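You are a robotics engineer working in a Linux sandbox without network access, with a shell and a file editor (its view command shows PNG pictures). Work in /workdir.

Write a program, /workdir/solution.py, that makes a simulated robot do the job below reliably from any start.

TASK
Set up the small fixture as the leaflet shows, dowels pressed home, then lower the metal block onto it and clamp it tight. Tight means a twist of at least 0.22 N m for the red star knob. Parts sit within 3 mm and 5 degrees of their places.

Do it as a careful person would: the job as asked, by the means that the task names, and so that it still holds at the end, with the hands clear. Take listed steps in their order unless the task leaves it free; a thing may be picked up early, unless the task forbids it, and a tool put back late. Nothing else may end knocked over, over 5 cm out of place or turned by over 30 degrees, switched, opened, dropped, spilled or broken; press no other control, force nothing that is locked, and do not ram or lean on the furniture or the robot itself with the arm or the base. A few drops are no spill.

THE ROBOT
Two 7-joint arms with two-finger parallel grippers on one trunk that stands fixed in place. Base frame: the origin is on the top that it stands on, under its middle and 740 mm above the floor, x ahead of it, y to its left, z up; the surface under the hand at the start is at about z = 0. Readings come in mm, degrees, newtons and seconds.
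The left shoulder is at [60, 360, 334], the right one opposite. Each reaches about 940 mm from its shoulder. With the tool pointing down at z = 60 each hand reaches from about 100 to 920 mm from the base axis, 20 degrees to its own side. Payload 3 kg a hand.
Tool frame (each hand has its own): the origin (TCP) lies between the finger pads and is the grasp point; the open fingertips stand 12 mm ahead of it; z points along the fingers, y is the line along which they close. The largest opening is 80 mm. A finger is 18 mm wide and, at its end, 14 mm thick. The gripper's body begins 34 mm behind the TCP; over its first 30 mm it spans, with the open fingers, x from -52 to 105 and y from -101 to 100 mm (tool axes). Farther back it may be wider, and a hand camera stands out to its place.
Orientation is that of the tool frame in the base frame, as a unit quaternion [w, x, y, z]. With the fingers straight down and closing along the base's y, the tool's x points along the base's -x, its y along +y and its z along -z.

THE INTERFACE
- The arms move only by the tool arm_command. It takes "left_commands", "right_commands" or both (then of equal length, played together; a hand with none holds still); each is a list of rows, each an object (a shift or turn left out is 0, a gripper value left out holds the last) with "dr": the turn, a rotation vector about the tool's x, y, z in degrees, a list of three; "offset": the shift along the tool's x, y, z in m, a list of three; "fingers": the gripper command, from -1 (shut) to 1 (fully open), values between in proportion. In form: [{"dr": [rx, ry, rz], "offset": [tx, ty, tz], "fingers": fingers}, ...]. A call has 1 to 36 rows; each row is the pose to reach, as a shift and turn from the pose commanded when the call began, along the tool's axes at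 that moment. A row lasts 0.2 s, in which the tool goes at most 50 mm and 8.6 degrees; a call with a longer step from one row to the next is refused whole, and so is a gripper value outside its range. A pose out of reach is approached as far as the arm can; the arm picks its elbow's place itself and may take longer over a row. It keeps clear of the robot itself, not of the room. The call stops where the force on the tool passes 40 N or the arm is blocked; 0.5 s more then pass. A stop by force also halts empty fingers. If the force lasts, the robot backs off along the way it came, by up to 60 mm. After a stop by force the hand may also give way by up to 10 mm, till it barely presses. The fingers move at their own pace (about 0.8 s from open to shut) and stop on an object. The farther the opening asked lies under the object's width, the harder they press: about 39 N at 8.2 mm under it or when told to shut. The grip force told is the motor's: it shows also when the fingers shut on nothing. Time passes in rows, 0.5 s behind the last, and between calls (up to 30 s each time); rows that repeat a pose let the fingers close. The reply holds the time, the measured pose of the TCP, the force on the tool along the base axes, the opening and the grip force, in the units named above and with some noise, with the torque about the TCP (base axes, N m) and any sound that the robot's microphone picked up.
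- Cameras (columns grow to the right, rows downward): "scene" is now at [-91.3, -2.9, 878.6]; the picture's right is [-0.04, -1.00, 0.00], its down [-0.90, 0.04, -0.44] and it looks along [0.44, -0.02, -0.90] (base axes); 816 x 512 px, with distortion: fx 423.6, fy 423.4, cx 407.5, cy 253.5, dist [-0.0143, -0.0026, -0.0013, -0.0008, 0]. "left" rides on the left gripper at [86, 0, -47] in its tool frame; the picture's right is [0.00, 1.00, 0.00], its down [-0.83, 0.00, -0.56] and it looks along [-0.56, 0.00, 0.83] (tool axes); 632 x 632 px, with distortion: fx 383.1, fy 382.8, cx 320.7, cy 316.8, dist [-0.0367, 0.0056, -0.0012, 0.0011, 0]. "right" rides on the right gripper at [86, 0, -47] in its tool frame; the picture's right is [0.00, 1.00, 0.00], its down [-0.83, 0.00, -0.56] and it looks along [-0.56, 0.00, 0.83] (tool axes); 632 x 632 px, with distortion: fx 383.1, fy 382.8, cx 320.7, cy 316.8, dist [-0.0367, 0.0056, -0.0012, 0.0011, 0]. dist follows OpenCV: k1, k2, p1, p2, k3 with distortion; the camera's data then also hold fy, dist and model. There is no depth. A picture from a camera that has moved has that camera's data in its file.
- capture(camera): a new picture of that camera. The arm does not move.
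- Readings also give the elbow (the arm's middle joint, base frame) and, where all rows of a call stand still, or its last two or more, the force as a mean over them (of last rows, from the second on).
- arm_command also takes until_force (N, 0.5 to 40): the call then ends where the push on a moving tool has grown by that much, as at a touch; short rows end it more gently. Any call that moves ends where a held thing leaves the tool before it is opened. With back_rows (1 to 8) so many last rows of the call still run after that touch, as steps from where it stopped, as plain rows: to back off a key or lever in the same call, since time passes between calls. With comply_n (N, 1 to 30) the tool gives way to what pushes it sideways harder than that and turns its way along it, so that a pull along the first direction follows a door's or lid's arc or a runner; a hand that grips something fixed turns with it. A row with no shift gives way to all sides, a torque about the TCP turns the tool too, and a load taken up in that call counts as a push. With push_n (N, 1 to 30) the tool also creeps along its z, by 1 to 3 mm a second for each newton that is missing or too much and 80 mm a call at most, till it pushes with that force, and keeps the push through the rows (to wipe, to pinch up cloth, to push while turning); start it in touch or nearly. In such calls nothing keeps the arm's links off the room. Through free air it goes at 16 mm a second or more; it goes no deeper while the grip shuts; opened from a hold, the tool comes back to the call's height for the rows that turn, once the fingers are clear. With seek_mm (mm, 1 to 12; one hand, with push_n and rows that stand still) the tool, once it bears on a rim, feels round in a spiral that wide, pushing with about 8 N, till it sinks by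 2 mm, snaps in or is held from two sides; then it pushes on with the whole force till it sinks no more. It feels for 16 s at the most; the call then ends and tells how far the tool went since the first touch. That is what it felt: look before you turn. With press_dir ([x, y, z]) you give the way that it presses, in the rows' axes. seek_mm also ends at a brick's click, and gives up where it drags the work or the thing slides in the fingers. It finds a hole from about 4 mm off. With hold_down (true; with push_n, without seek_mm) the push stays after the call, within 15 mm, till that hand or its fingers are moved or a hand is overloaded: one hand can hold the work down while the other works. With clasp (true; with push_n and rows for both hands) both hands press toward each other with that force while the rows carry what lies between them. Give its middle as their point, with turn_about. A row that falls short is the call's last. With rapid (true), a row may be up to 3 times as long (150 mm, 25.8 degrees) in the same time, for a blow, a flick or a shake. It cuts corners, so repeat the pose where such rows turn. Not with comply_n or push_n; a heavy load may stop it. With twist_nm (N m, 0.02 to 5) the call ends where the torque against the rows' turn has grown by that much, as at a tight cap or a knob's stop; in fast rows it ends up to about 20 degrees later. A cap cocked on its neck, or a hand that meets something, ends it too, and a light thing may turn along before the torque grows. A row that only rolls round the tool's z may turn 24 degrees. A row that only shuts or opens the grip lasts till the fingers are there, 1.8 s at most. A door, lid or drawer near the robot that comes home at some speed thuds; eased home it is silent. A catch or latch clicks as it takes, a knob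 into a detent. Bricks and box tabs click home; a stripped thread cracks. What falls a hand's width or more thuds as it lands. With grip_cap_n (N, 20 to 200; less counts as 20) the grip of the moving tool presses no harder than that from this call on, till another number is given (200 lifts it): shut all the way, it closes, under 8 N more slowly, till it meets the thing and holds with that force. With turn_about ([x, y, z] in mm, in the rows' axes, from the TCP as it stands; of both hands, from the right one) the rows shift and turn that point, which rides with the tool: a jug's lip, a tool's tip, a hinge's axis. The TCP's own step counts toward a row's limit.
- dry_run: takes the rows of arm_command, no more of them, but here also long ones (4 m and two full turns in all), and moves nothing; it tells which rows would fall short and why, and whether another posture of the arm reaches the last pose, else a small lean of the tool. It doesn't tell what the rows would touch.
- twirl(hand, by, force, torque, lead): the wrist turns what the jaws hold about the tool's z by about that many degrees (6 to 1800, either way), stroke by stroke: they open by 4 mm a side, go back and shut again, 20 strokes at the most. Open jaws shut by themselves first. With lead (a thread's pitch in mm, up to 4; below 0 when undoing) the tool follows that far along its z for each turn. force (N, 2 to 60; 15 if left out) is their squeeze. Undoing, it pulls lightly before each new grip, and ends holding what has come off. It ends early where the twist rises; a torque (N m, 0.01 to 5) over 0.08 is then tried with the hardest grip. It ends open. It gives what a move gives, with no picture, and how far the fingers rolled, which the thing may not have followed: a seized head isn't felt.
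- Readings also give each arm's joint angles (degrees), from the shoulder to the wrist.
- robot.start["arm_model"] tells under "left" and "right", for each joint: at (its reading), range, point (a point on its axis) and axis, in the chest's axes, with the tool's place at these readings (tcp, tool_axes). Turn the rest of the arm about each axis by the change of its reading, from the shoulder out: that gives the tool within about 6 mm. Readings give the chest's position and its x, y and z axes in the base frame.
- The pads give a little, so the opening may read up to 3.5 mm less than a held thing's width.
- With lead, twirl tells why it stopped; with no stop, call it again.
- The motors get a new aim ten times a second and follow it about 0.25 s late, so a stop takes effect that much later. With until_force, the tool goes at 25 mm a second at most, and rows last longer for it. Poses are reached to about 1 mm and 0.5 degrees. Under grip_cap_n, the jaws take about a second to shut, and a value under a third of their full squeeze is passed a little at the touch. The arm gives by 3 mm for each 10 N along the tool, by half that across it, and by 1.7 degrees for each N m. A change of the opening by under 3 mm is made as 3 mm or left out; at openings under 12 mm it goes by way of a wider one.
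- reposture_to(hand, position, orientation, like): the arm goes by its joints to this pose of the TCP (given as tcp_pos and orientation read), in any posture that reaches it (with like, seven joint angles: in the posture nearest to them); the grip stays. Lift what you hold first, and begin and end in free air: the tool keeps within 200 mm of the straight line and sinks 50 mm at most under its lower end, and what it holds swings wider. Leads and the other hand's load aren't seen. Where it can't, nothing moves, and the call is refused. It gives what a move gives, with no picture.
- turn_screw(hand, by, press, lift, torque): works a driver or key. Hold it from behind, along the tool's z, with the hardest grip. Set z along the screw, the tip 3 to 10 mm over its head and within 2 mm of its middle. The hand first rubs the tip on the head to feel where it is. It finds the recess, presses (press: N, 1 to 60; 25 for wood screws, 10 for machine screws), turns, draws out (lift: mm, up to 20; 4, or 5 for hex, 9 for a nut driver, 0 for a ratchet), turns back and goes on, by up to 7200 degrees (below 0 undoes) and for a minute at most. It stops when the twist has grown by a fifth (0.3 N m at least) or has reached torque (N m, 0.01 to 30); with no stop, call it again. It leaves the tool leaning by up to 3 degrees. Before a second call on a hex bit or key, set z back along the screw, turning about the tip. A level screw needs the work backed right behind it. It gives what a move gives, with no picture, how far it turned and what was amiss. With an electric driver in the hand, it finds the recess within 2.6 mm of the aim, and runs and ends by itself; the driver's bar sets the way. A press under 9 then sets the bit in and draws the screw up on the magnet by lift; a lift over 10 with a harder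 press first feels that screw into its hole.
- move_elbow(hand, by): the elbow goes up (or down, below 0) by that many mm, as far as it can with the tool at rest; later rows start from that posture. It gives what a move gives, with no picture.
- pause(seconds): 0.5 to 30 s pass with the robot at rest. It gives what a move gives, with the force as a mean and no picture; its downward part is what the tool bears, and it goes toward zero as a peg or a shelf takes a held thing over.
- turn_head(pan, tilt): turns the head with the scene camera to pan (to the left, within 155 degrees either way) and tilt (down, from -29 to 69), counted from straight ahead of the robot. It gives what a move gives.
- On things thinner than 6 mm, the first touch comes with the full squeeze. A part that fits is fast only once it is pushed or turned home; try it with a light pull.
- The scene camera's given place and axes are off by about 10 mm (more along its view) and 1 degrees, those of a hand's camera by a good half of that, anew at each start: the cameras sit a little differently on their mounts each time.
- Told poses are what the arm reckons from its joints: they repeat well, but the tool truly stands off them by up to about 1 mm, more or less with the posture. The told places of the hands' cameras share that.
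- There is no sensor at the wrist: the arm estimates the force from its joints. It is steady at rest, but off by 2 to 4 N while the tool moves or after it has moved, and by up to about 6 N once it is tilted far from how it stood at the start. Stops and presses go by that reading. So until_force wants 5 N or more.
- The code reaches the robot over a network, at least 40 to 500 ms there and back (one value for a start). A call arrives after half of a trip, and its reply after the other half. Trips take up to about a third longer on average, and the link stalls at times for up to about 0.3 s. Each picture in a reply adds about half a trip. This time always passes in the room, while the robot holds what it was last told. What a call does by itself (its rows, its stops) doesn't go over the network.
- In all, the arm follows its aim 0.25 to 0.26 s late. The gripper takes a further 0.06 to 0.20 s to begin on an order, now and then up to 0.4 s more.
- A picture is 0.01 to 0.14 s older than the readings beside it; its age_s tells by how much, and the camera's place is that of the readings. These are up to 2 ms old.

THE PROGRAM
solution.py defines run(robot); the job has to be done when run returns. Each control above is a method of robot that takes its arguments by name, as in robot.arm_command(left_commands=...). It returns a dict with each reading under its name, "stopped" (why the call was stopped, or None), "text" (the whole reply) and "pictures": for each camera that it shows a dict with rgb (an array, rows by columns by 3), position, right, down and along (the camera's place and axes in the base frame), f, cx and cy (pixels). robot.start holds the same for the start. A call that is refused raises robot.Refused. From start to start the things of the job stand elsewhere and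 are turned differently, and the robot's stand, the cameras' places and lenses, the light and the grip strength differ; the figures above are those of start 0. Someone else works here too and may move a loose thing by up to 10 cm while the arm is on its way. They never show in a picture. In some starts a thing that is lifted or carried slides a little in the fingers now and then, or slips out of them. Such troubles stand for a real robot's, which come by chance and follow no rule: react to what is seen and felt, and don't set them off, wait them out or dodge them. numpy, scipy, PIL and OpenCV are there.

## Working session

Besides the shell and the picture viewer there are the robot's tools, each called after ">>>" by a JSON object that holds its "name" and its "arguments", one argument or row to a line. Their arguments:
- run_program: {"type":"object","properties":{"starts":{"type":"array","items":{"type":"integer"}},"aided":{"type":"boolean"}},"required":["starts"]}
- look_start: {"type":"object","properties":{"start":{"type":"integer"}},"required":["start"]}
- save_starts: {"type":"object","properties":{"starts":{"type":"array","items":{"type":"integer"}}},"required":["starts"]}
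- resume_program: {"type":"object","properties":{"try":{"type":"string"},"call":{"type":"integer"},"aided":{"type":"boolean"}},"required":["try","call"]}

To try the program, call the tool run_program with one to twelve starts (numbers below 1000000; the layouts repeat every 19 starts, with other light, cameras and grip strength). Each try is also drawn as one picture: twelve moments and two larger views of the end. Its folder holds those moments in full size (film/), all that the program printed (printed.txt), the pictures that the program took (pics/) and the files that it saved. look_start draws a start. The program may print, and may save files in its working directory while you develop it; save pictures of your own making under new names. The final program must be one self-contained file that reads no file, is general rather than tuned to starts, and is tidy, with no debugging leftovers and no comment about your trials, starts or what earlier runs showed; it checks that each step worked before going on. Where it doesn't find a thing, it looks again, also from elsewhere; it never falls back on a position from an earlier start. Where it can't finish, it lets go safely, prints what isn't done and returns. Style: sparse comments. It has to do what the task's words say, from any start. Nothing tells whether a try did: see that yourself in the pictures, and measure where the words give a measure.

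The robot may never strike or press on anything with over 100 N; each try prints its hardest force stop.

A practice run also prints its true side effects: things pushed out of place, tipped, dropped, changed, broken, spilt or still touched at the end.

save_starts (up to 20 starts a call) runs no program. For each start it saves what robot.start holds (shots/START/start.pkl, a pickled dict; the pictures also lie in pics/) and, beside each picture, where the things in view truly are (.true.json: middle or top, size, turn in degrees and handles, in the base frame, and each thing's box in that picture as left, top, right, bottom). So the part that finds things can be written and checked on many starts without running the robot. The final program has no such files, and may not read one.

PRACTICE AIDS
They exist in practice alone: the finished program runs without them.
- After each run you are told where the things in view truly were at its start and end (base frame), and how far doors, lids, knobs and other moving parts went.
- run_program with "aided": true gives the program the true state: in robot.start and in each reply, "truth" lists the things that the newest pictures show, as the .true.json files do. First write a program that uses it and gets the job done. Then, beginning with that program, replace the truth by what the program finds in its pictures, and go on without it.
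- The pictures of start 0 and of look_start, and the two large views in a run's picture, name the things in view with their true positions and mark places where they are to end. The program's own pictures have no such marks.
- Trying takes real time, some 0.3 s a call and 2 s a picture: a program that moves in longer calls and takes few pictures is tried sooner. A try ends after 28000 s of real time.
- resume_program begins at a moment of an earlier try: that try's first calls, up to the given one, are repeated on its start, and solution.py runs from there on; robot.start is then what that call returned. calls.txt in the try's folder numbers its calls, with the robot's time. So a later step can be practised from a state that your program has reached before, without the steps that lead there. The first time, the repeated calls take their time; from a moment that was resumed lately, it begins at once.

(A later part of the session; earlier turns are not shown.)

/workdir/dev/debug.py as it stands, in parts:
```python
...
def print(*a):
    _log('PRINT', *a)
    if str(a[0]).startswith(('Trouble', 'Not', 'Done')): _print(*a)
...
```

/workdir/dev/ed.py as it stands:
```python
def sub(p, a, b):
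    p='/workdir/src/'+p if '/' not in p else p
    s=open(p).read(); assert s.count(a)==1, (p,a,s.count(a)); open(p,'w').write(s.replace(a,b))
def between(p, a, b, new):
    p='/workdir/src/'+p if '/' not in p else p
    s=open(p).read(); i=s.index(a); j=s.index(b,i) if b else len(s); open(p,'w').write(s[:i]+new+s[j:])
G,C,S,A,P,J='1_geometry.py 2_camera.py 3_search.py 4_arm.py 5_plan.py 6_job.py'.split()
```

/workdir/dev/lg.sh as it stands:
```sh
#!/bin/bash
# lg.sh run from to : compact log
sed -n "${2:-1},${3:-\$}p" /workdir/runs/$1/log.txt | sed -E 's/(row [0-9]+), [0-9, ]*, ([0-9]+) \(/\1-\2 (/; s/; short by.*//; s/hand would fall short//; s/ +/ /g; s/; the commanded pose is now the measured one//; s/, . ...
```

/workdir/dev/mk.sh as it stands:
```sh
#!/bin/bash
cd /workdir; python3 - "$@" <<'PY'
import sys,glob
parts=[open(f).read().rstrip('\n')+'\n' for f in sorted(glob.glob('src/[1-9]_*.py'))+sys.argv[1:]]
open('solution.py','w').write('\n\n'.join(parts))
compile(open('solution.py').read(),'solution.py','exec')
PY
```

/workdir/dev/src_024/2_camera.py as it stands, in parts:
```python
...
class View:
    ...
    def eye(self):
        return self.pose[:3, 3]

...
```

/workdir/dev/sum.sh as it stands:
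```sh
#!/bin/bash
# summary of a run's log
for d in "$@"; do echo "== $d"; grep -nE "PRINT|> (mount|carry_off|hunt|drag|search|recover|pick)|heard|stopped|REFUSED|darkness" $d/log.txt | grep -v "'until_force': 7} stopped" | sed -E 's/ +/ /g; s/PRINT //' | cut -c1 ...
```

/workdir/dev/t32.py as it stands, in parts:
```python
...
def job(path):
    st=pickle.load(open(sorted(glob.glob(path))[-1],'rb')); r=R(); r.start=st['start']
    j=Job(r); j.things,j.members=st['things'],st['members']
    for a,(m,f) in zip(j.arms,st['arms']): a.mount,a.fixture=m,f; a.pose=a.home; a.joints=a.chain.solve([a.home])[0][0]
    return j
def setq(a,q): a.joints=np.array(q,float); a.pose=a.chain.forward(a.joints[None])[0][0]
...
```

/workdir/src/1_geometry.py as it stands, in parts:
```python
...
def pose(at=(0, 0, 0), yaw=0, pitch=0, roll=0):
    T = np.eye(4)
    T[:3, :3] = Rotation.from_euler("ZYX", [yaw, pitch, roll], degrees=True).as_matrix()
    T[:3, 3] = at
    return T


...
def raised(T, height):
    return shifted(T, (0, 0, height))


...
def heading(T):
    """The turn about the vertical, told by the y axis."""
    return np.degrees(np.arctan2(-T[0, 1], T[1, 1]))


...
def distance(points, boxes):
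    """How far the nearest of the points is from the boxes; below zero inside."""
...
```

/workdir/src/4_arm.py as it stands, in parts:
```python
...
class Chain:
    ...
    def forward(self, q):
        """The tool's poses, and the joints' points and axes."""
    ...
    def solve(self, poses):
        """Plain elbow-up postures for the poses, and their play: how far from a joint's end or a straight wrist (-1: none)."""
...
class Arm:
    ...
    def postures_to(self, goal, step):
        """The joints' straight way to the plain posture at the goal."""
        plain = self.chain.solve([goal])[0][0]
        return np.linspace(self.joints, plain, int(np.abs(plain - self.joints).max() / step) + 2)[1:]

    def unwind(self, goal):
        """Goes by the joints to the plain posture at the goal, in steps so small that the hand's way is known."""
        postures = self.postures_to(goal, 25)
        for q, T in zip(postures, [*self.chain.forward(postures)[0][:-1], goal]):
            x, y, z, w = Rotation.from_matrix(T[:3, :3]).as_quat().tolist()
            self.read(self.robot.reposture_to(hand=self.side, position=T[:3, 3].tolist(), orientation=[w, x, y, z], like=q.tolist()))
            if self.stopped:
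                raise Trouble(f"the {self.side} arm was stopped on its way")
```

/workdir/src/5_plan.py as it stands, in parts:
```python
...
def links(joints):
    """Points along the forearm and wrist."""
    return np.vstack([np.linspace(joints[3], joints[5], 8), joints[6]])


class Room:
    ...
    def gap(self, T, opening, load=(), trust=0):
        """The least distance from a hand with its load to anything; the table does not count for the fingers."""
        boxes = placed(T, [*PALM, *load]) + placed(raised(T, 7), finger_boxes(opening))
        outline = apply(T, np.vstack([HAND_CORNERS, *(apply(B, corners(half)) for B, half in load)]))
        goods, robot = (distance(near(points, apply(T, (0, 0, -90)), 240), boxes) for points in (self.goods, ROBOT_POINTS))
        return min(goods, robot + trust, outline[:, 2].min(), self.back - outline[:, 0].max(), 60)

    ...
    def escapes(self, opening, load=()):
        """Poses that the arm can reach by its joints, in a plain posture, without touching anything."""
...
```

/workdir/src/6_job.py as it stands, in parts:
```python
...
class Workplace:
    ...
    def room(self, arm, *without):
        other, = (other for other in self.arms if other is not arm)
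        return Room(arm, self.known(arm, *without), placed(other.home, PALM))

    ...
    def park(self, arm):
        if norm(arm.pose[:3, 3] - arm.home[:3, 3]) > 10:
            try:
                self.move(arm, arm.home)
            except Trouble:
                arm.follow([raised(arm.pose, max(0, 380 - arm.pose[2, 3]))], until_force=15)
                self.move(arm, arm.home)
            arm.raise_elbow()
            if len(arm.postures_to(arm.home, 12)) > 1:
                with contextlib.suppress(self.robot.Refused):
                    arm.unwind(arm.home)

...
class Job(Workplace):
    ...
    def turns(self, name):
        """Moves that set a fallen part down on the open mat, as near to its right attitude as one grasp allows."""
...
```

```bash
cd /workdir && PYTHONPATH=dev python3 - <<'E'
from ed import *
between(A, "    def postures_to(self, goal, step):", "    def unwind(", '''    def postures_to(self, goal, step):
        """The joints' way to the plain posture at the goal. The arm keeps the TCP near the straight line while the wrist turns."""
        plain = self.chain.solve([goal])[0][0]
        t = np.linspace(0, 1, int(np.abs(plain - self.joints).max() / step) + 2)[1:, None]
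        q, line = self.joints + (plain - self.joints) * t, self.pose[:3, 3] + (goal - self.pose)[:3, 3] * t ** 0.5
        for _ in range(5):
            reached, points, axes = self.chain.forward(q)
            J = np.cross(axes, reached[:, None, :3, 3] - points)[:, :4]
            pull = np.linalg.solve(J.transpose(0, 2, 1) @ J + 3e4 * np.eye(3), (line - reached[:, :3, 3])[..., None])
            q[:, :4] += np.degrees(J @ pull)[..., 0]
        return np.clip(q, self.chain.low, self.chain.high)

''')
E
cat > dev/t33.py <<'E'
from t32 import *
for run,q in (('024_start15',[-29,35,40,143,-122,-29,27]),('024_start17',[-8,34,35,136,-110,-27,29]),('024_start13',[-95,-32,146,146,-5,-9,53]),('024_start13',[-161,30,134,129,-22,74,-17])):
    j=job(f'runs/{run}/state_thin*'); a=j.arms[0]; setq(a,q)
    E=list(j.room(a).escapes(20)); print(run,a.pose[:3,3],len(E))
    g=a.home if q[0]==-161 else E[0] if E else raised(a.pose,130)
    Q=a.postures_to(g,25); Ps,pts,_=a.chain.forward(Q)
    for qq,T,p in zip(Q,Ps,pts): print('  ',qq,T[:3,3],T[:3,2]*100,round(heading(T)),round(j.room(a).gap(T,20)),round(distance(links(p),j.room(a).boxes)))
E
PYTHONPATH=dev python3 dev/t33.py
```

```text
Traceback (most recent call last):
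  File "/workdir/dev/t33.py", line 1, in <module>
    from t32 import *
  File "/workdir/dev/t32.py", line 4, in <module>
    exec(src)
    ~~~~^^^^^
  File "<string>", line 9, in <module>
ModuleNotFoundError: No module named 'cv2'
```

```bash
cd /workdir && python3 dev/t33.py
```

```text
024_start15 [326.  91. 131.] 7
   [ -31.   17.   47.  155. -100.  -20.    9.] [328.  88. 144.] [  3. -55. -84.] -104 34 126
   [-23.  -1.  50. 162. -77. -11.  -9.] [332.  85. 145.] [ 24. -31. -92.] -113 32 125
   [-11. -13.  50. 166. -55.  -1. -27.] [333.  86. 154.] [ 39. -13. -91.] -124 32 132
   [ -3. -18.  51. 167. -32.   8. -45.] [332.  87. 163.] [ 42.  -2. -91.] -128 35 138
   [  2. -19.  50. 166. -10.  17. -63.] [330.  88. 170.] [ 34.   5. -94.] -126 39 140
   [  5. -19.  48. 162.  13.  26. -81.] [329.  89. 176.] [ 16.   2. -99.] -122 42 140
   [   4.  -18.   43.  159.   35.   35. -100.] [328.  90. 181.] [ -5. -14. -99.] -116 45 141
   [   2.  -17.   38.  159.   58.   44. -118.] [327.  90. 186.] [-19. -41. -89.] -111 48 144
   [  -1.  -16.   33.  161.   80.   54. -136.] [326.  91. 191.] [-19. -70. -69.] -104 50 151
024_start17 [327.  -7. 132.] 7
   [ -8.  19.  39. 148. -86. -19.   9.] [327.  -8. 152.] [  2. -58. -81.] -103 41 136
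   [ -3.   7.  41. 155. -62. -10. -11.] [328.  -9. 160.] [ 18. -44. -88.] -107 41 142
   [  4.  -0.  43. 158. -37.  -2. -31.] [328.  -8. 167.] [ 26. -31. -91.] -113 43 147
   [  9.  -4.  44. 157. -13.   6. -50.] [328.  -8. 173.] [ 25. -22. -94.] -116 45 149
   [ 13.  -5.  43. 155.  11.  15. -70.] [328.  -8. 179.] [ 15. -20. -97.] -116 47 149
   [ 14.  -5.  41. 152.  35.  23. -90.] [327.  -7. 184.] [ -1. -28. -96.] -113 50 150
   [  14.   -5.   38.  150.   59.   31. -110.] [327.  -7. 188.] [-15. -45. -88.] -110 52 151
   [  13.   -5.   34.  151.   84.   40. -130.] [327.  -7. 192.] [-19. -67. -72.] -106 54 156
024_start13 [403.   8.  40.] 5
   [-75. -27. 125. 149. -15.  -4.  59.] [403.   8.  98.] [ 46.  -4. -89.] -12 16 124
   [-60. -28. 111. 150. -24.   2.  65.] [399.  10. 127.] [ 53.   2. -85.] -14 18 130
   [-40.  -1.  83. 154. -34.   7.  70.] [386.  24. 170.] [ 31. -16. -94.] -6 60 184
   [-15.   9.  55. 148. -43.  13.  76.] [401.   9. 158.] [ 25. -17. -95.] -5 60 171
   [  8.   4.  35. 146. -53.  18.  82.] [403.   8. 170.] [ 38.  -7. -92.] -10 60 168
024_start13 [427. 617. 397.] 0
   [-151.   38.  123.  128.  -18.   73.  -20.] [431. 619. 397.] [ 13. -21. -97.] -3 60 597
   [-143.   28.  114.  122.  -15.   73.  -23.] [464. 638. 380.] [  6. -19. -98.] -2 60 595
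   [-94. -33.  63. 128. -11.  72. -26.] [432. 622. 397.] [-40.  49. -77.] -1 31 481
   [-76. -24.  44. 129.  -7.  71. -29.] [429. 619. 399.] [-25.  31. -92.] 1 60 537
   [-56. -20.  22. 129.  -4.  71. -32.] [429. 618. 400.] [-12.  15. -98.] 1 60 560
   [-35. -19.  -0. 129.   0.  70. -35.] [429. 618. 400.] [  -0.    0. -100.] 0 60 577
```

```bash
cd /workdir && PYTHONPATH=dev python3 - <<'E'
from ed import *
between(A, "    def postures_to(self, goal, step):", "    def unwind(", '''    def off_plain(self, goal):
        return self.chain.solve([goal])[0][0] - self.joints

    def postures_to(self, goal, step):
        """The joints' way to the plain posture at the goal. The arm keeps the TCP near the straight line while the wrist turns."""
        off = self.off_plain(goal)
        t = np.linspace(0, 1, int(np.abs(off).max() / 20) + 2)[1:, None]
        q, line = self.joints + off * t, self.pose[:3, 3] + (goal - self.pose)[:3, 3] * t ** 0.5
        for _ in range(5 if np.abs(off[:3]).max() < 70 else 0):
            reached, points, axes = self.chain.forward(q)
            J = np.cross(axes, reached[:, None, :3, 3] - points)[:, :4]
            pull = np.linalg.solve(J.transpose(0, 2, 1) @ J + 3e4 * np.eye(3), (line - reached[:, :3, 3])[..., None])
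            q[:, :4] += np.degrees(J @ pull)[..., 0]
        q = np.clip([self.joints, *q], self.chain.low, self.chain.high)
        return np.vstack([np.linspace(a, b, int(np.abs(b - a).max() / step) + 2)[1:] for a, b in zip(q, q[1:])])

''')
sub(A, "postures = self.postures_to(goal, 25)", "postures = self.postures_to(goal, 30)")
sub(J, "if len(arm.postures_to(arm.home, 12)) > 1:", "if np.abs(arm.off_plain(arm.home)).max() > 15:")
E
python3 dev/t33.py | tail -22; dev/mk.sh dev/debug.py
```

```text
   [  9.  -4.  44. 157. -13.   6. -50.] [328.  -8. 173.] [ 25. -22. -94.] -116 45 149
   [ 12.  -5.  44. 156.   6.  13. -66.] [328.  -8. 178.] [ 17. -20. -96.] -116 47 149
   [ 14.  -5.  42. 153.  26.  20. -82.] [327.  -7. 182.] [  6. -23. -97.] -114 49 149
   [ 14.  -5.  40. 151.  45.  26. -98.] [327.  -7. 186.] [ -7. -34. -94.] -112 51 150
   [  14.   -5.   37.  150.   64.   33. -114.] [327.  -7. 189.] [-17. -49. -85.] -110 52 152
   [  13.   -5.   34.  151.   84.   40. -130.] [327.  -7. 192.] [-19. -67. -72.] -106 54 156
024_start13 [403.   8.  40.] 7
   [-79. -23. 129. 145.  -9.  -5.  54.] [428. -36. 140.] [ 47. -17. -87.] -12 52 132
   [-63. -15. 111. 143. -13.  -0.  55.] [437. -61. 224.] [ 50. -26. -83.] -14 60 187
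   [-47.  -6.  94. 142. -16.   4.  55.] [441. -67. 271.] [ 46. -33. -82.] -14 60 204
   [-31.   2.  76. 140. -20.   8.  56.] [446. -62. 271.] [ 38. -36. -85.] -12 60 194
   [-15.  11.  59. 139. -24.  13.  57.] [444. -53. 223.] [ 25. -32. -91.] -9 60 164
   [  1.  19.  41. 137. -28.  17.  58.] [429. -34. 138.] [ 12. -20. -97.] -8 48 126
   [ 17.  28.  24. 136. -31.  21.  59.] [403.   8.  40.] [   0.   -0. -100.] -10 16 91
024_start13 [427. 617. 397.] 7
   [-143.   23.  115.  129.  -19.   73.  -20.] [438. 605. 313.] [-15. -12. -98.] -2 60 540
   [-125.   16.   96.  129.  -16.   73.  -22.] [435. 598. 255.] [-29. -16. -95.] -2 57 521
   [-107.    9.   77.  129.  -13.   72.  -25.] [426. 602. 230.] [-37. -13. -92.] -1 46 517
   [-89.   2.  57. 129.  -9.  72. -27.] [422. 612. 241.] [-38.  -8. -92.] 0 47 526
   [-71.  -5.  38. 129.  -6.  71. -30.] [425. 621. 281.] [-32.  -2. -95.] 1 59 536
   [-53. -12.  19. 129.  -3.  71. -32.] [429. 622. 339.] [-19.   2. -98.] 1 60 552
   [-35. -19.  -0. 129.   0.  70. -35.] [429. 618. 400.] [  -0.    0. -100.] 0 60 577
```

>>> {"name": "run_program", "arguments": {
  "starts": [15,17,2,1,8,12],
  "aided": true
}}

```text
start 15: the program ran to its end; ended at 2514 s after 1180 calls; force stops 1, the hardest at 40 N; side effects: none; picture: runs/025_start15/film.png
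truly, at the start (base frame, mm): pallet plate middle [294.0, 336.0, 9.0], turned -85.0 degrees; metal block middle [180.0, -50.0, 29.0], turned 62.0 degrees; clamp strap middle [263.0, -259.0, 6.0], turned 111.0 degrees; thin dowel middle [396.0, 384.0, 6.0], turned 58.0 degrees; thick dowel middle [226.0, 80.0, 8.0], turned -90.0 degrees; red star knob middle [433.0, -175.0, 12.0], turned -29.0 degrees; leaflet middle [597.0, 53.0, 133.0], turned -90.0 degrees; dowel holder middle [415.0, 270.0, 8.0], turned -90.0 degrees
truly, at the end (base frame, mm): pallet plate middle [325.0, 50.0, 59.0], turned -90.0 degrees; metal block middle [180.0, -50.0, 29.0], turned 62.0 degrees; clamp strap middle [263.0, -259.0, 6.0], turned 111.0 degrees; thin dowel middle [325.0, 83.0, 68.0], turned 75.0 degrees; thick dowel middle [120.0, 296.0, 8.0], turned -55.0 degrees; red star knob middle [433.0, -175.0, 12.0], turned -29.0 degrees
Trouble: the right arm was stopped on its way: stopped in row 18 (right hand): the held thing left the tool; the commanded pose is now the measured one
Trouble: the thick is nowhere to be seen
Trouble: the thick is nowhere to be seen
Trouble: the thick is nowhere to be seen
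Trouble: the thick is nowhere to be seen
Trouble: the thick lies where no hand can get at it
Trouble: the thick is nowhere to be seen
Trouble: the thick is nowhere to be seen
Trouble: the thick is nowhere to be seen
Trouble: the thick is nowhere to be seen
Not done: pressing the thick dowel home, lowering the block, laying the strap on, tightening the knob

start 17: the program ran to its end; ended at 2066 s after 926 calls; force stops 0; side effects: none; picture: runs/025_start17/film.png
truly, at the start (base frame, mm): pallet plate middle [178.0, 44.0, 9.0], turned -101.0 degrees; metal block middle [207.0, -205.0, 29.0], turned 65.0 degrees; clamp strap middle [275.0, -396.0, 6.0], turned 41.0 degrees; thin dowel middle [495.0, 132.0, 6.0], turned 82.0 degrees; thick dowel middle [556.0, 199.0, 8.0], turned 32.0 degrees; red star knob middle [473.0, -155.0, 12.0], turned 91.0 degrees; leaflet middle [623.0, -94.0, 133.0], turned -92.0 degrees; dowel holder middle [415.0, 170.0, 8.0], turned -90.0 degrees
truly, at the end (base frame, mm): pallet plate middle [325.0, -50.0, 59.0], turned -90.0 degrees; metal block middle [325.0, -50.0, 97.0], turned -90.0 degrees; clamp strap middle [380.0, -50.0, 132.0], turned -90.0 degrees; red star knob middle [387.0, -50.0, 150.0], turned -110.0 degrees
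Trouble: the left arm was stopped on its way: stopped in row 10 (left hand): the held thing left the tool; the commanded pose is now the measured one
Trouble: the left arm was stopped on its way: stopped in row 6 (left hand): the held thing left the tool; the commanded pose is now the measured one
Trouble: the left arm was stopped on its way: stopped in row 14 (left hand): the held thing left the tool; the commanded pose is now the measured one
Trouble: the fingers met something beside the block
Trouble: the block does not go home
Trouble: the block does not go home
Trouble: the block does not go home
Trouble: the right arm was stopped on its way: stopped in row 15 (right hand): the held thing left the tool; the commanded pose is now the measured one
Trouble: the right arm was stopped on its way: stopped in row 4 (right hand): the held thing left the tool; the commanded pose is now the measured one
Trouble: the left arm finds no way
Done: the block is clamped.

start 2: the program ran to its end; ended at 420 s after 280 calls; force stops 0; side effects: none; picture: runs/025_start2/film.png
truly, at the start (base frame, mm): pallet plate middle [245.0, 259.0, 9.0], turned 41.0 degrees; metal block middle [147.0, -57.0, 29.0], turned 180.0 degrees; clamp strap middle [179.0, -253.0, 6.0], turned 63.0 degrees; thin dowel middle [301.0, 420.0, 6.0], turned 106.0 degrees; thick dowel middle [168.0, 54.0, 8.0], turned -172.0 degrees; red star knob middle [405.0, -249.0, 12.0], turned 110.0 degrees; leaflet middle [623.0, -6.0, 133.0], turned -88.0 degrees; dowel holder middle [415.0, 270.0, 8.0], turned -90.0 degrees
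truly, at the end (base frame, mm): pallet plate middle [325.0, 50.0, 59.0], turned -90.0 degrees; metal block middle [147.0, -57.0, 29.0], turned 180.0 degrees; clamp strap middle [179.0, -253.0, 6.0], turned 63.0 degrees; thin dowel middle [325.0, 83.0, 68.0], turned 77.0 degrees; thick dowel middle [281.0, 279.0, 8.0], turned -89.0 degrees; red star knob middle [405.0, -249.0, 12.0], turned 110.0 degrees; dowel holder middle [415.0, 270.0, 8.0], turned -90.0 degrees; leaflet middle [623.0, -6.0, 133.0], turned -88.0 degrees
Trouble: it found no way there; nothing moved
Trouble: it found no way there; nothing moved
Trouble: it found no way there; nothing moved
Trouble: it found no way there; nothing moved
Trouble: it found no way there; nothing moved
Trouble: it found no way there; nothing moved
Trouble: it found no way there; nothing moved
Trouble: it found no way there; nothing moved
Trouble: it found no way there; nothing moved
Trouble: it found no way there; nothing moved
Not done: pressing the thick dowel home, lowering the block, laying the strap on, tightening the knob

start 1: the program ran to its end; ended at 2231 s after 718 calls; force stops 0; side effects: none; picture: runs/025_start1/film.png
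truly, at the start (base frame, mm): pallet plate middle [191.0, 182.0, 9.0], turned 170.0 degrees; metal block middle [256.0, -305.0, 29.0], turned 151.0 degrees; clamp strap middle [394.0, -452.0, 6.0], turned 107.0 degrees; thin dowel middle [354.0, 129.0, 6.0], turned 161.0 degrees; thick dowel middle [384.0, 78.0, 8.0], turned -137.0 degrees; red star knob middle [602.0, -300.0, 12.0], turned 88.0 degrees; leaflet middle [587.0, -14.0, 133.0], turned -93.0 degrees; dowel holder middle [415.0, 170.0, 8.0], turned -90.0 degrees
truly, at the end (base frame, mm): pallet plate middle [325.0, -50.0, 59.0], turned -90.0 degrees; metal block middle [325.0, -50.0, 97.0], turned -90.0 degrees; clamp strap middle [380.0, -50.0, 132.0], turned -90.0 degrees; thin dowel middle [325.0, -17.0, 68.0], turned 75.0 degrees; thick dowel middle [325.0, -83.0, 68.0], turned 165.0 degrees; red star knob middle [607.0, -298.0, 12.0], turned 87.0 degrees
Trouble: the knob lies where no hand can get at it
Trouble: the knob lies where no hand can get at it
Trouble: the knob lies where no hand can get at it
Trouble: the knob lies where no hand can get at it
Trouble: the knob lies where no hand can get at it
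Trouble: the knob lies where no hand can get at it
Trouble: the knob lies where no hand can get at it
Trouble: the knob lies where no hand can get at it
Trouble: the knob lies where no hand can get at it
Trouble: the knob lies where no hand can get at it
Not done: tightening the knob

start 8: the program ran to its end; ended at 1671 s after 706 calls; force stops 0; side effects: none; picture: runs/025_start8/film.png
truly, at the start (base frame, mm): pallet plate middle [254.0, 324.0, 9.0], turned -164.0 degrees; metal block middle [237.0, -273.0, 29.0], turned 59.0 degrees; clamp strap middle [390.0, -306.0, 6.0], turned -46.0 degrees; thin dowel middle [389.0, 305.0, 6.0], turned -118.0 degrees; thick dowel middle [349.0, 117.0, 8.0], turned 151.0 degrees; red star knob middle [496.0, -272.0, 12.0], turned 96.0 degrees; leaflet middle [631.0, -35.0, 133.0], turned -90.0 degrees; dowel holder middle [415.0, 170.0, 8.0], turned -90.0 degrees
truly, at the end (base frame, mm): pallet plate middle [325.0, -50.0, 59.0], turned -90.0 degrees; metal block middle [325.0, -50.0, 97.0], turned -90.0 degrees; clamp strap middle [380.0, -50.0, 132.0], turned -90.0 degrees; red star knob middle [387.0, -50.0, 150.0], turned 24.0 degrees
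Trouble: the right arm was stopped on its way: stopped in row 7 (right hand): the held thing left the tool; the commanded pose is now the measured one
Trouble: the block does not go home
Trouble: the right arm was stopped on its way: stopped in row 14 (right hand): the held thing left the tool; the commanded pose is now the measured one
Done: the block is clamped.

start 12: the program ran to its end; ended at 1909 s after 778 calls; force stops 0; side effects: none; picture: runs/025_start12/film.png
truly, at the start (base frame, mm): pallet plate middle [127.0, 173.0, 9.0], turned 113.0 degrees; metal block middle [397.0, -334.0, 29.0], turned -43.0 degrees; clamp strap middle [232.0, -290.0, 6.0], turned -124.0 degrees; thin dowel middle [169.0, -112.0, 6.0], turned 163.0 degrees; thick dowel middle [304.0, 74.0, 8.0], turned -41.0 degrees; red star knob middle [250.0, -482.0, 12.0], turned 168.0 degrees; leaflet middle [567.0, -114.0, 133.0], turned -90.0 degrees; dowel holder middle [365.0, 120.0, 8.0], turned -90.0 degrees
truly, at the end (base frame, mm): pallet plate middle [275.0, -100.0, 59.0], turned -90.0 degrees; metal block middle [275.0, -100.0, 97.0], turned -90.0 degrees; clamp strap middle [330.0, -99.0, 132.0], turned -90.0 degrees; red star knob middle [337.0, -100.0, 150.0], turned -77.0 degrees
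Trouble: the plate is no longer where it was
Trouble: the knob cannot be taken the right way
Done: the block is clamped.
```

```bash
cd /workdir; n=$(grep -n "Trouble" runs/025_start2/log.txt | head -1 | cut -d: -f1); W=210 dev/lg.sh 025_start2 $((n-50)) $((n+6))
```

```text
#131 t237 r [323.1 81.9 93.8] f [-2.6 -0.8 21. ] o 0.0 q [ 19 24 37 134 -30 30 -39] 
#132 t238 r [323. 81.9 93.8] f [-1.2 -1.5 25.7] o 0.0 q [ 19 24 37 134 -30 30 -39] 
#133 t240 r [321.6 79.8 123. ] f [ 0. 1.2 -1.1] o 0.0 q [ 16 20 42 134 -24 33 -43] 
> mount thick
> bring thick
> inspect thick
#135 t250 r [ 466.7 -504.3 357.7] f [-0.4 0.9 -1.1] o 0.0 q [-31 -22 11 137 5 64 -47] 
#136 t252 r [ 428.2 -618. 399.8] f [ 0.8 0.5 -0.3] o 0.0 q [-40 -20 4 129 1 70 -36] 
pic 022 scene #137 ([168.0, 54.0, 8.0], -172.0, 90)
= []
#139 t256 r [ 428.2 -617.9 399.7] f [ 0.9 0.6 -0.4] o 80.0 q [-40 -20 4 129 1 70 -36] 
#141 t264 r [288.2 4.6 196.3] f [ 0.2 0.8 -1.4] o 80.0 q [ 2 5 52 134 8 64 25] 
#142 t267 r [201.9 67.5 133.9] f [0.2 1.5 0.2] o 80.0 q [ 13 25 53 129 -2 60 39] 
pic 023 right #143 ([168.0, 54.0, 8.0], -172.0, 90)
<[166.7 55.1 8. ] y0.8>
#145 t275 r [ 471. -488.5 349.7] f [ 0.7 0.9 -0.6] o 80.0 q [-33 -18 16 134 2 70 -27] 
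#146 t278 r [ 429.2 -618. 400.2] f [-0.6 0.8 0.2] o 80.0 q [-41 -20 6 129 2 70 -37] 
> carry_off thick generator
> pick right thick <[166.7 55.1 8. ] y0.8>
#150 t311 r [ 429.2 -618. 400.2] f [-0.7 0.7 0.2] o 43.9 q [-41 -20 6 129 2 70 -37] 
#152 t319 r [301.2 -2.6 159.9] f [ 0.1 0.4 -0.6] o 43.9 q [ 2 11 55 136 -15 58 -1] 
#153 t322 r [167.3 54.9 66.2] f [-0.9 1.7 0.1] o 43.9 q [ 28 32 48 131 -35 59 13] 
pic 024 right #154 ([168.0, 54.0, 8.0], -172.0, 90)
fit thick [ 0.6 -2.3 0. ] [-6.3 0. 0. ] q 0.68 at [167.2 52.8 8. ]
#155 t325 r [167.6 53.6 38.7] f [ 0.1 1.2 -1.3] o 43.9 q [ 31 36 45 130 -41 57 11] {'until_force': 10} 
#156 t327 r [166.7 52.8 21.1] f [ 0.1 0.6 -1.3] o 43.9 q [ 32 38 43 130 -43 56 12] {'until_force': 10} 
#157 t328 r [167.1 52.6 16.2] f [-0.5 1.1 0.3] o 43.9 q [ 33 39 42 129 -44 56 13] {'until_force': 10} 
pic 025 right #158 ([168.0, 54.0, 8.0], -172.0, 90)
fit thick [0. 0.2 0.2] [ 0.2 -0. -0. ] q 0.76 at [167.2 53. 8.2]
#159 t330 r [167.1 52.6 16.2] f [-0.5 1.2 0.5] o 26.8 q [ 33 39 42 129 -44 56 13] 
#160 t332 r [167.3 52.4 41.1] f [ 0.3 1.7 -0.6] o 26.8 q [ 30 36 46 130 -41 58 11] 
grip [-3.6 -0. 7.3] [ -0. -100. -0.]
> put_down right <[280. 280. 16.2] y90.8>
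#162 t338 r [280.1 279.2 40.8] f [ 0.1 1.5 -1.2] o 26.8 q [ 52 68 36 62 -39 86 -2] 
#163 t342 r [280.3 280.9 16.9] f [0.5 0.8 0. ] o 26.8 q [ 54 70 35 59 -39 85 -2] {'until_force': 8} stopped in row 16 (right hand): TOUCH
> let_go right
#164 t343 r [280.3 280.9 16.9] f [ 0.5 1.1 -0.6] o 36.9 q [ 54 70 35 59 -39 85 -2] 
#165 t346 r [280.4 281. 61.4] f [ 0.7 0.9 -0.9] o 36.9 q [ 40 83 71 59 -71 103 6] 
= True
> inspect thick
#166 t347 move_e r [280.4 281. 61.5] f [ 0.7 0.9 -0.9] o 36.9 q [ 40 83 71 59 -71 103 6] {'by': 400} right hand out of reach, approached as far as the arm can: row 1
6  dry_run: right : row 1 (row 1: the arm would meet the other arm
REFUSED reposture_to it found no way there; nothing moved
PRINT Trouble: it found no way there; nothing moved
> recover thick
#174 t351 pause r [280.4 281. 61.5] f [ 0.7 0.9 -0.9] o 36.9 q [ 40 83 71 59 -71 103 6] {'seconds': 0.5} 
#175 t353 pause r [280.4 281. 61.5] f [ 0.6 0.7 -0.9] o 36.9 q [ 40 83 71 59 -71 103 6] {'seconds': 0.5} 
#176 t354 r [280.4 281. 61.5] f [ 0.7 0.8 -0.9] o 36.9 q [ 40 83 71 59 -71 103 6] right hand out of reach, approached as far as the arm can: row 1 (row 1: the arm would meet the other arm
> mount thick
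> set_right thick
```

```bash
cd /workdir && W=140 dev/sum.sh runs/025_start15 | grep -v "watch\|short" | head -70
```

```text
== runs/025_start15
34: > mount plate
45: > pick left plate <[294.5 336.1 9.2] y5.6>
70: #73 t121 arm_co l [324.8 32. 67.4] f [-2.3 -1.7 -1.3] o 55.9 q [ 19 34 40 124 -41 75 -2] {'until_force': 10} stopped in row 12 (left han
78: check plate [-0.4 0.4 0.4] 0.2 0.95
79: > mount thin
96: > pick left thin <[396.6 385.2 6. ] y58.6>
130: check thin [-0.4 -1.3 -0.2] 0.3 0.74
148: #136 t237 arm_co r [325.2 83.7 95. ] f [-0.6 -0.3 17.8] o 0.0 q [ 19 24 37 133 -30 31 -40] heard: snap
153: > mount thick
168: > carry_off thick generator
170: > drag thick
173: #159 t338 arm_co r [226.4 88.3 31. ] f [ 0.9 -1.7 2.1] o 0.0 q [ 35 39 43 128 -74 64 -21] {'until_force': 6} stopped in row 15 (right h
189: > carry_off thick generator
191: > drag thick
195: #181 t442 arm_co r [218.9 73.2 29.8] f [-0.8 -0.1 2.1] o 0.0 q [ 23 34 40 134 -24 33 55] {'until_force': 6} stopped in row 16 (right ha
211: > carry_off thick generator
213: > drag thick
217: #203 t555 arm_co r [206.7 83.4 29.9] f [-0.4 0.9 1.2] o 0.0 q [ 24 35 40 134 -24 33 58] {'until_force': 6} stopped in row 16 (right han
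218: #204 t559 arm_co r [170.2 85.7 27.5] f [-0.4 0.4 0.9] o 1.9 q [ 28 35 40 135 -24 31 62] {'push_n': 8, 'press_dir': [-0.2588190451025208
231: > pick right thick <[187.7 83.6 8. ] y86.7>
248: #231 t615 arm_co r [269.8 45.4 141.8] f [-2.1 -1.4 -0.3] o 0.0 q [ 46 5 16 146 -3 30 -137] heard: thud | stopped in row 18 (right hand)
249: Trouble: the right arm was stopped on its way: stopped in row 18 (right hand): the held thing left the tool; the commanded pose is now 
250: > recover thick
254: > mount thick
263: > hunt thick [127.3 293.8 8. ] list
265: > hunt thick [ 201.4 -382.2 10. ] list
273: > hunt thick [ 312.1 -470.1 10. ] list
283: best False None False q 0.00
284: best True None False q 0.00
286: > hunt thick [187.7 83.6 8. ] list
295: best False None False q 0.00
296: best True None False q 0.00
298: > hunt thick [390. 84.1 10.1] list
307: best False <[401.7 65.3 8. ] y-20.6> [-100. 0. -0.] q 0.39
308: best True <[396.4 76.8 12.2] y-86.2> [-72. -5.3 69.2] q 0.39
310: > hunt thick [389.7 14.1 10.1] list
321: best False <[396.4 36.2 8. ] y178.6> [-100. 0. -0.] q 0.32
322: best True <[401.3 24.6 14.5] y141.3> [-78.2 13.3 61. ] q 0.36
324: > hunt thick [454.9 48.8 10. ] list
334: best False <[429.3 48.2 16.9] y-24.1> [-100. -0. -0.] q 0.44
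335: best True <[427.7 43.8 18.9] y77.8> [-95.7 -1.9 28.9] q 0.42
337: > hunt thick [324.9 49.5 10.1] list
350: best False <[306.2 58.2 8. ] y27.1> [-100. 0. 0.] q 0.30
351: best True <[303.8 38.3 24.8] y7.8> [-74.3 11.1 66. ] q 0.35
353: > search thick
361: Trouble: the thick is nowhere to be seen
362: > recover thick
365: > mount thick
372: > hunt thick [119.6 292.8 8. ] list
374: > hunt thick [ 201.1 -381.9 10. ] list
382: > hunt thick [137.9 281.4 10. ] list
384: > hunt thick [ 311.3 -468.8 10. ] list
393: best False None False q 0.00
394: best True None False q 0.00
396: > hunt thick [390. 84.1 10.1] list
404: best False <[402.1 74.7 8. ] y-132.7> [-100. -0. -0.] q 0.35
405: best True <[403.1 66. 10.1] y-1.6> [-97.6 -6.9 20.7] q 0.41
407: > hunt thick [389.7 14.1 10.1] list
421: best False <[402.3 29.5 8. ] y-55.1> [-100. 0. -0.] q 0.33
422: best True <[402. 25.2 13. ] y153.7> [-74.3 -3.8 66.8] q 0.38
424: > hunt thick [454.9 48.8 10. ] list
434: best False <[433.4 52.2 18. ] y137.8> [-100. -0. -0.] q 0.41
435: best True <[431. 47.7 11.4] y92.9> [-57.4 -7.1 81.6] q 0.44
437: > hunt thick [324.9 49.5 10.1] list
450: best False <[325.6 16.5 65.9] y0.4> [-17.3 -2.7 98.5] q 0.35
451: best True <[328.7 73.3 82.8] y59.0> [-75.6 -4.3 65.3] q 0.35
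453: > search thick
462: Trouble: the thick is nowhere to be seen
463: > recover thick
```

```bash
cd /workdir && cat dev/listtruth.py; ls shots | tr '\n' ' '; for f in dev/t1[4-9].py dev/t2[0-6].py; do echo "$f: $(head -3 $f | tr '\n' ' ' | cut -c1-150)"; done; python3 dev/listtruth.py | head -8
```

```text
import json,glob,pickle
T={}
for s in range(19):
    th={}
    for c in ['scene','left','right']:
        for t in json.load(open(f'shots/{s}/pics/000_{c}.true.json'))['things']:
            th.setdefault(t['name'],t)
    T[s]=th
names=sorted({n for s in T for n in T[s]})
for n in names:
    print(n)
    for s in T:
        t=T[s].get(n)
        print('  ',s, None if t is None else (t['centre'],t['size'],t['yaw'],t['tilt'],{k:v for k,v in t.items() if k not in('name','centre','size','yaw','tilt','box','foot_top_z')}))
for s in range(19):
    d=pickle.load(open(f'shots/{s}/start.pkl','rb'))
    print(s,d['left_tcp_pos'],d['right_tcp_pos'],d['head pan, tilt'],d['pictures']['scene']['position'],d['chest position'])
0 1 10 11 12 13 14 15 16 17 18 2 3 4 5 6 7 8 9 dev/t14.py: from ov import * ims = [] for run, n in (('015_start0', 43), ('015_start0', 44), ('015_start0', 45), ('013', 57)): 
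dev/t15.py: from ov import * ims = [] for n in range(2, 8): 
dev/t16.py: from ov import * for run in ('013', '015_start0', '015_start1', '015_start2', '015_start3'):     for n in (1, 2, 4, 8, 13, 14): 
dev/t17.py: from ov import * import re, collections out, model, chest = pickle.load(open('/workdir/runs/019_start3/scan.pkl', 'rb')) 
dev/t18.py: from ov import * ims = [] def add(run, n, name, half): 
dev/t19.py: from ov import * import os def face(d, v, T, o, u, w, hu, hw, s=4): 
dev/t20.py: from ov import * import os,re ims=[] 
dev/t21.py: from ov import * import os,re NAMES = {'pallet plate': 'plate', 'metal block': 'block', 'clamp strap': 'strap', 'thin dowel': 'thin', 'thick dowel': '
dev/t22.py: from t21 import * import time,sys ims=[] 
dev/t23.py: from t21 import * ims=[] for run,name,ns,t in cases(): 
dev/t24.py: from ov import * import time for name,Ts in dict(knob=[pose((300,0,18),0,90),pose((300,0,11.5),0,180),pose((300,0,14.7),0,39)],block=[pose((300,0,28),
dev/t25.py: from ov import * s=pickle.load(open('/workdir/shots/13/start.pkl','rb')) c=Chain(s['arm_model']['right'],np.array(s['chest position'])) 
dev/t26.py: from ov import * run='023_start13' ims=[] 
clamp strap
   0 ([477.0, 22.0, 6.0], [24.0, 98.0, 12.0], -171.0, 0, {})
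   1 ([394.0, -452.0, 6.0], [24.0, 98.0, 12.0], 107.0, 0, {})
   2 ([179.0, -253.0, 6.0], [24.0, 98.0, 12.0], 63.0, 0, {})
   3 ([231.0, -277.0, 6.0], [24.0, 98.0, 12.0], 8.0, 0, {})
   4 ([397.0, -311.0, 6.0], [24.0, 98.0, 12.0], 20.0, 0, {})
   5 ([432.0, -319.0, 6.0], [24.0, 98.0, 12.0], -139.0, 0, {})
   6 ([343.0, -392.0, 6.0], [24.0, 98.0, 12.0], -141.0, 0, {})Exception ignored on flushing sys.stdout:
BrokenPipeError: [Errno 32] Broken pipe
```

```bash
cd /workdir && W=130 dev/sum.sh runs/025_start17 | grep -v "watch" | sed -n 8,200p | cut -c1-125
```

```text
90: > pick left thin <[495.2 132.4 6. ] y73.4>
106: #99 t173 arm_co l [479. 124.1 141.2] f [ 3. 0.5 -0.9] o 0.0 q [ -4 13 27 135 30 45 51] heard: thud | stopped in row 10 (
107: Trouble: the left arm was stopped on its way: stopped in row 10 (left hand): the held thing left the tool; the commanded
108: > recover thin
112: > mount thin
119: > hunt thin [525.4 247.1 6. ] list
128: best False <[520.3 244.3 6. ] y71.0> [-100. 0. -0.] q 0.60
129: best True <[526.1 241.8 10.4] y-149.9> [-98.9 6.5 -13.2] q 0.39
143: > pick left thin <[521.2 243.8 6. ] y72.1>
158: #142 t245 arm_co l [494.9 212.5 81.5] f [2.5 0.9 1.5] o 0.0 q [ -7 18 21 138 14 34 46] stopped in row 6 (left hand): the
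159: Trouble: the left arm was stopped on its way: stopped in row 6 (left hand): the held thing left the tool; the commanded 
160: > recover thin
164: > mount thin
171: > hunt thin [521.2 243.8 6. ] list
180: best False <[520.1 243. 5. ] y53.4> [-99.9 0.3 3.8] q 0.56
181: best True None False q 0.00
195: > pick left thin <[520.5 243.2 6. ] y49.6>
222: short 2.7
229: check thin [-0.2 -1. -0.5] 0.5 0.77
245: #211 t364 arm_co l [325.8 -17.3 94.4] f [ 1.9 2.4 23. ] o 0.0 q [ 0 21 50 143 -36 27 -159] heard: snap
249: > mount thick
265: > carry_off thick generator
266: > pick left thick <[556.1 198.7 8. ] y35.1>
280: #246 t419 arm_co l [535.4 267.9 41.5] f [ 2. -1.3 0.7] o 0.0 q [-11 34 22 120 -17 56 10] stopped in row 14 (left hand): 
281: Trouble: the left arm was stopped on its way: stopped in row 14 (left hand): the held thing left the tool; the commanded
282: > recover thick
286: > mount thick
293: > hunt thick [531.4 257.2 8. ] list
302: best False <[531. 262.2 8. ] y-178.8> [-100. 0. 0.] q 0.67
303: best True <[531.1 262.2 7.4] y-179.0> [-99.4 -10.4 1.6] q 0.74
318: > pick left thick <[532.6 260.3 8. ] y0.7>
344: #296 t507 arm_co l [317.5 -84.8 86.1] f [-0.2 2.3 -0.9] o 14.6 q [ 35 43 46 126 -96 96 -23] {'until_force': 8} stopped i
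345: short 2.4
352: check thick [ 0.1 -0.2 -2.5] 0.2 0.66
366: #314 t534 arm_co l [325.3 -83.7 95. ] f [ 1.7 2.2 16.8] o 0.0 q [ -7 44 64 129 -60 46 -21] heard: snap
372: > mount block
386: > pick right block <[ 195.2 -226.4 29.1] y-25.7>
393: #339 t580 arm_co r [ 204.5 -209.8 47.7] f [0.7 1.7 2.6] o 72.0 q [ -9 18 53 161 -32 54 13] {'until_force': 10} stopped i
394: Trouble: the fingers met something beside the block
395: > recover block
399: > mount block
407: > hunt block [ 195.2 -226.4 29.1] list
418: best False <[ 206.2 -205.8 29.4] y154.5> [ 0.1 0.5 100. ] q 0.76
434: > pick right block <[ 195. -226.6 29.2] y-25.7>
459: #393 t689 arm_co r [324.4 -24.8 127.9] f [ 0.9 -0.1 -5.7] o 56.0 q [ 5 34 57 123 -42 86 0] {'until_force': 13} stopped i
460: short 14.4
471: #399 t699 arm_co r [324.7 -28.9 127.7] f [ 2.1 0.2 -2.9] o 56.0 q [ 5 33 57 124 -42 85 0] {'until_force': 13} stopped in
472: short 13.8
474: #401 t717 arm_co r [326.1 -30.4 127.6] f [ 0.9 -0.2 -5.2] o 56.0 q [ 6 32 56 124 -41 84 -1] {'until_force': 13} stopped 
475: short 13.7
477: #403 t736 arm_co r [328.3 -30.6 127.6] f [-0.7 -0.1 -6.2] o 56.0 q [ 7 31 54 124 -40 83 -2] {'until_force': 13} stopped 
478: short 13.7
489: #409 t746 arm_co r [325. -37.9 127.5] f [ 2. 0.9 -4.9] o 56.0 q [ 7 30 54 126 -40 82 -3] {'until_force': 13} stopped in 
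490: short 14.0
492: #411 t765 arm_co r [324.7 -38.1 120.8] f [ 2.3 0.1 -3.3] o 56.0 q [ 10 31 51 125 -40 83 -2] {'until_force': 13} stopped 
493: short 7.3
495: #413 t783 arm_co r [323.8 -35.8 121. ] f [ 2.3 1.8 -3.6] o 56.0 q [ 11 29 50 125 -39 82 -2] {'until_force': 13} stopped 
496: short 7.5
498: Trouble: the block does not go home
499: > recover block
507: #421 t800 arm_co r [ 198.4 -220.2 45.9] f [ 0.1 1.6 -5. ] o 56.0 q [ -8 10 52 168 -27 42 8] {'until_force': 8} stopped i
511: > mount block
518: > hunt block [ 195.5 -226.2 29.8] list
528: best False <[ 195. -226.4 29.7] y154.3> [ 0.2 0.2 100. ] q 0.72
529: best True <[ 195. -226.3 29.7] y154.3> [ 0.2 0.2 100. ] q 0.72
545: > pick right block <[ 185.2 -244.1 29.1] y-25.9>
570: #472 t928 arm_co r [323.9 -36.2 127.8] f [ 0.8 0.7 -4.7] o 56.0 q [-58 -38 116 128 12 70 -44] {'until_force': 13} stoppe
571: short 14.0
582: #478 t938 arm_co r [324.5 -39.7 127.7] f [ 1.3 -0.4 -5.1] o 56.0 q [-57 -38 116 129 12 69 -44] {'until_force': 13} stopp
583: short 13.8
584: #479 t949 arm_co r [323.2 -39.4 122.6] f [ 1.6 0.4 -4.6] o 56.0 q [-58 -40 117 127 12 71 -43] {'push_n': 8, 'seek_mm': 4
585: #480 t950 arm_co r [323.5 -38.3 121.6] f [ 1.4 0.1 -4.3] o 56.0 q [-59 -40 117 127 12 71 -44] {'until_force': 13} stoppe
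586: short 7.7
588: #482 t969 arm_co r [324.9 -42.4 121.2] f [ 1.3 1.4 -1.9] o 56.0 q [-58 -40 116 129 12 69 -44] {'until_force': 13} stoppe
589: short 7.3
600: #488 t979 arm_co r [324.9 -47. 125.6] f [ 2.3 1.4 -5. ] o 56.0 q [-54 -34 112 135 14 61 -46] {'until_force': 13} stopped
601: short 12.1
602: #489 t993 arm_co r [322.6 -42.5 122.4] f [ 2. 0.3 -5.4] o 56.0 q [-55 -36 114 134 14 62 -45] {'push_n': 8, 'seek_mm': 4,
603: #490 t995 arm_co r [323.3 -41.7 121.5] f [ 2. 0.4 -3.8] o 56.0 q [-55 -35 114 134 14 61 -45] {'until_force': 13} stopped
604: short 8.0
606: #492 t1013 arm_co r [324.8 -37.8 121.7] f [-0.6 0.2 -6.4] o 56.0 q [-56 -36 114 133 14 62 -46] {'until_force': 13} stopp
607: short 8.2
609: Trouble: the block does not go home
610: > recover block
618: #500 t1030 arm_co r [ 185.7 -241. 46.4] f [ 1.4 0.5 -5.4] o 56.0 q [-26 -38 105 173 61 48 -52] {'until_force': 8} stoppe
622: > mount block
641: > hunt block [ 184.4 -243.5 30. ] list
649: best False <[ 183.7 -243.5 30. ] y153.6> [ 0.1 0.1 100. ] q 0.75
666: > pick right block <[ 173.8 -261.8 29.1] y-26.3>
692: #560 t1127 arm_co r [323.6 -18.7 128.3] f [ 2.1 0.9 -6. ] o 56.0 q [-62 -36 121 126 9 70 -41] {'until_force': 13} stoppe
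693: short 14.4
704: #566 t1136 arm_co r [324.1 -18.8 128.2] f [ 1.6 -1.1 -5.2] o 56.0 q [-62 -36 120 126 9 70 -41] {'until_force': 13} stopp
705: short 14.2
707: #568 t1152 arm_co r [322.6 -8.9 128. ] f [ 1.3 -0.5 -6.9] o 56.0 q [-61 -38 121 124 9 70 -43] {'until_force': 13} stoppe
708: short 14.0
710: #570 t1170 arm_co r [322.2 -8.1 127.6] f [ 2.3 0.6 -5.1] o 56.0 q [-61 -38 120 124 10 70 -43] {'until_force': 13} stoppe
711: short 13.6
722: #576 t1181 arm_co r [324.5 -22.5 128. ] f [ 1.4 0.7 -6. ] o 56.0 q [-60 -38 119 126 11 70 -43] {'until_force': 13} stopp
723: short 14.0
725: #578 t1199 arm_co r [325.7 -24.2 127.7] f [ 0.6 0.3 -5.2] o 56.0 q [-60 -38 118 126 11 70 -43] {'until_force': 13} stopp
726: short 13.7
728: #580 t1217 arm_co r [327.1 -24.8 127.8] f [ 1.5 0.7 -5.4] o 56.0 q [-60 -39 118 126 12 70 -44] {'until_force': 13} stopp
729: short 13.8
731: Trouble: the block does not go home
732: > recover block
737: #586 t1228 arm_co r [ 203.9 -217.7 107.8] f [1.4 0.7 0.5] o 0.0 q [-22 -24 83 165 18 60 -28] heard: thud | stopped in ro
738: Trouble: the right arm was stopped on its way: stopped in row 15 (right hand): the held thing left the tool; the command
739: > recover block
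743: > mount block
751: > hunt block [ 142.9 -162.1 29. ] list
763: best False <[ 142.7 -163.1 28.7] y142.8> [-100. 0.9 0.9] q 0.84
766: > carry_off block takewhile
769: > pick right block <[ 142.7 -163.1 28.7] y142.8>
785: #630 t1329 arm_co r [ 169.4 -144. 131. ] f [1.2 1. 1.7] o 15.3 q [ 57 -7 4 161 6 61 -177] stopped in row 4 (right hand):
786: Trouble: the right arm was stopped on its way: stopped in row 4 (right hand): the held thing left the tool; the commande
787: > recover block
791: > mount block
799: > hunt block [ 142.7 -163.1 28.7] list
812: best False <[ 132.2 -159.8 28.6] y148.0> [-100. 0.9 0.3] q 0.79
815: > carry_off block takewhile
818: > pick right block <[ 132.2 -159.8 28.6] y148.0>
838: #678 t1445 arm_co r [ 168. -105.8 51.2] f [ 0.3 1.9 -2. ] o 58.0 q [ 20 33 40 138 -16 74 20] {'until_force': 8} stopped 
849: > hunt block [ 159.8 -120.2 52.3] list
861: best False <[ 158.8 -120.8 52.3] y115.3> [ 0.8 -100. -0.6] q 0.78
864: > carry_off block takewhile
865: > pick left block <[ 158.8 -120.8 52.3] y115.3>
883: #719 t1536 arm_co l [ 157.9 -119.9 50.5] f [ 0.7 -1.5 -4.7] o 56.2 q [ 11 64 62 113 -31 68 -118] {'until_force': 8} stop
895: > hunt block [ 159.6 -120.7 29. ] list
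907: best False <[ 158.3 -121.7 29.4] y60.2> [ -1. -0.1 100. ] q 0.82
921: > pick left block <[ 159.4 -121.4 28.9] y60.3>
947: short 0.5
954: check block [0. 0.3 0.5] 0.5 0.86
955: > mount strap
969: > pick left strap <[ 274.5 -396.5 6.1] y131.1>
988: Trouble: the left arm finds no way
989: > recover strap
992: > mount strap
998: > hunt strap [ 274.5 -396.5 6.1] list
1006: best False <[ 274.5 -396.1 5.8] y131.3> [-0.7 -5.2 99.9] q 0.94
1020: > pick left strap <[ 274.4 -396.7 6.1] y131.1>
1046: short -0.1
1053: check strap [-0.2 0.2 -0.2] 0.1 0.96
1054: > mount knob
1069: > pick left knob <[ 472.1 -156.6 11.5] y-35.5>
1095: #888 t1840 arm_co l [387.6 -49.5 161.1] f [ 1.7 -0.6 2.4] o 38.3 q [-19 34 71 129 -45 48 -98] {'until_force': 10} stopp
1096: short 7.7
1103: check knob [-0.2 0.2 -0.5] 0.0 1.0
1109: check knob [-0.3 0.2 2.2] 0.2 1.0
1114: #902 t2027 twirl l [387.5 -49.9 151.4] f [ 1.9 -0.5 1. ] o 58.3 q [ -4 21 54 133 -28 36 -142] {'by': 720, 'force': 20, 
1129: twists [1. 0. 1.] [17. 5. 14. 14. -3. 61. 20. 48. 62. 39.]
1135: check knob [-0.1 0.7 -0.4] 0.1 1.0
1141: Done: the block is clamped.
```

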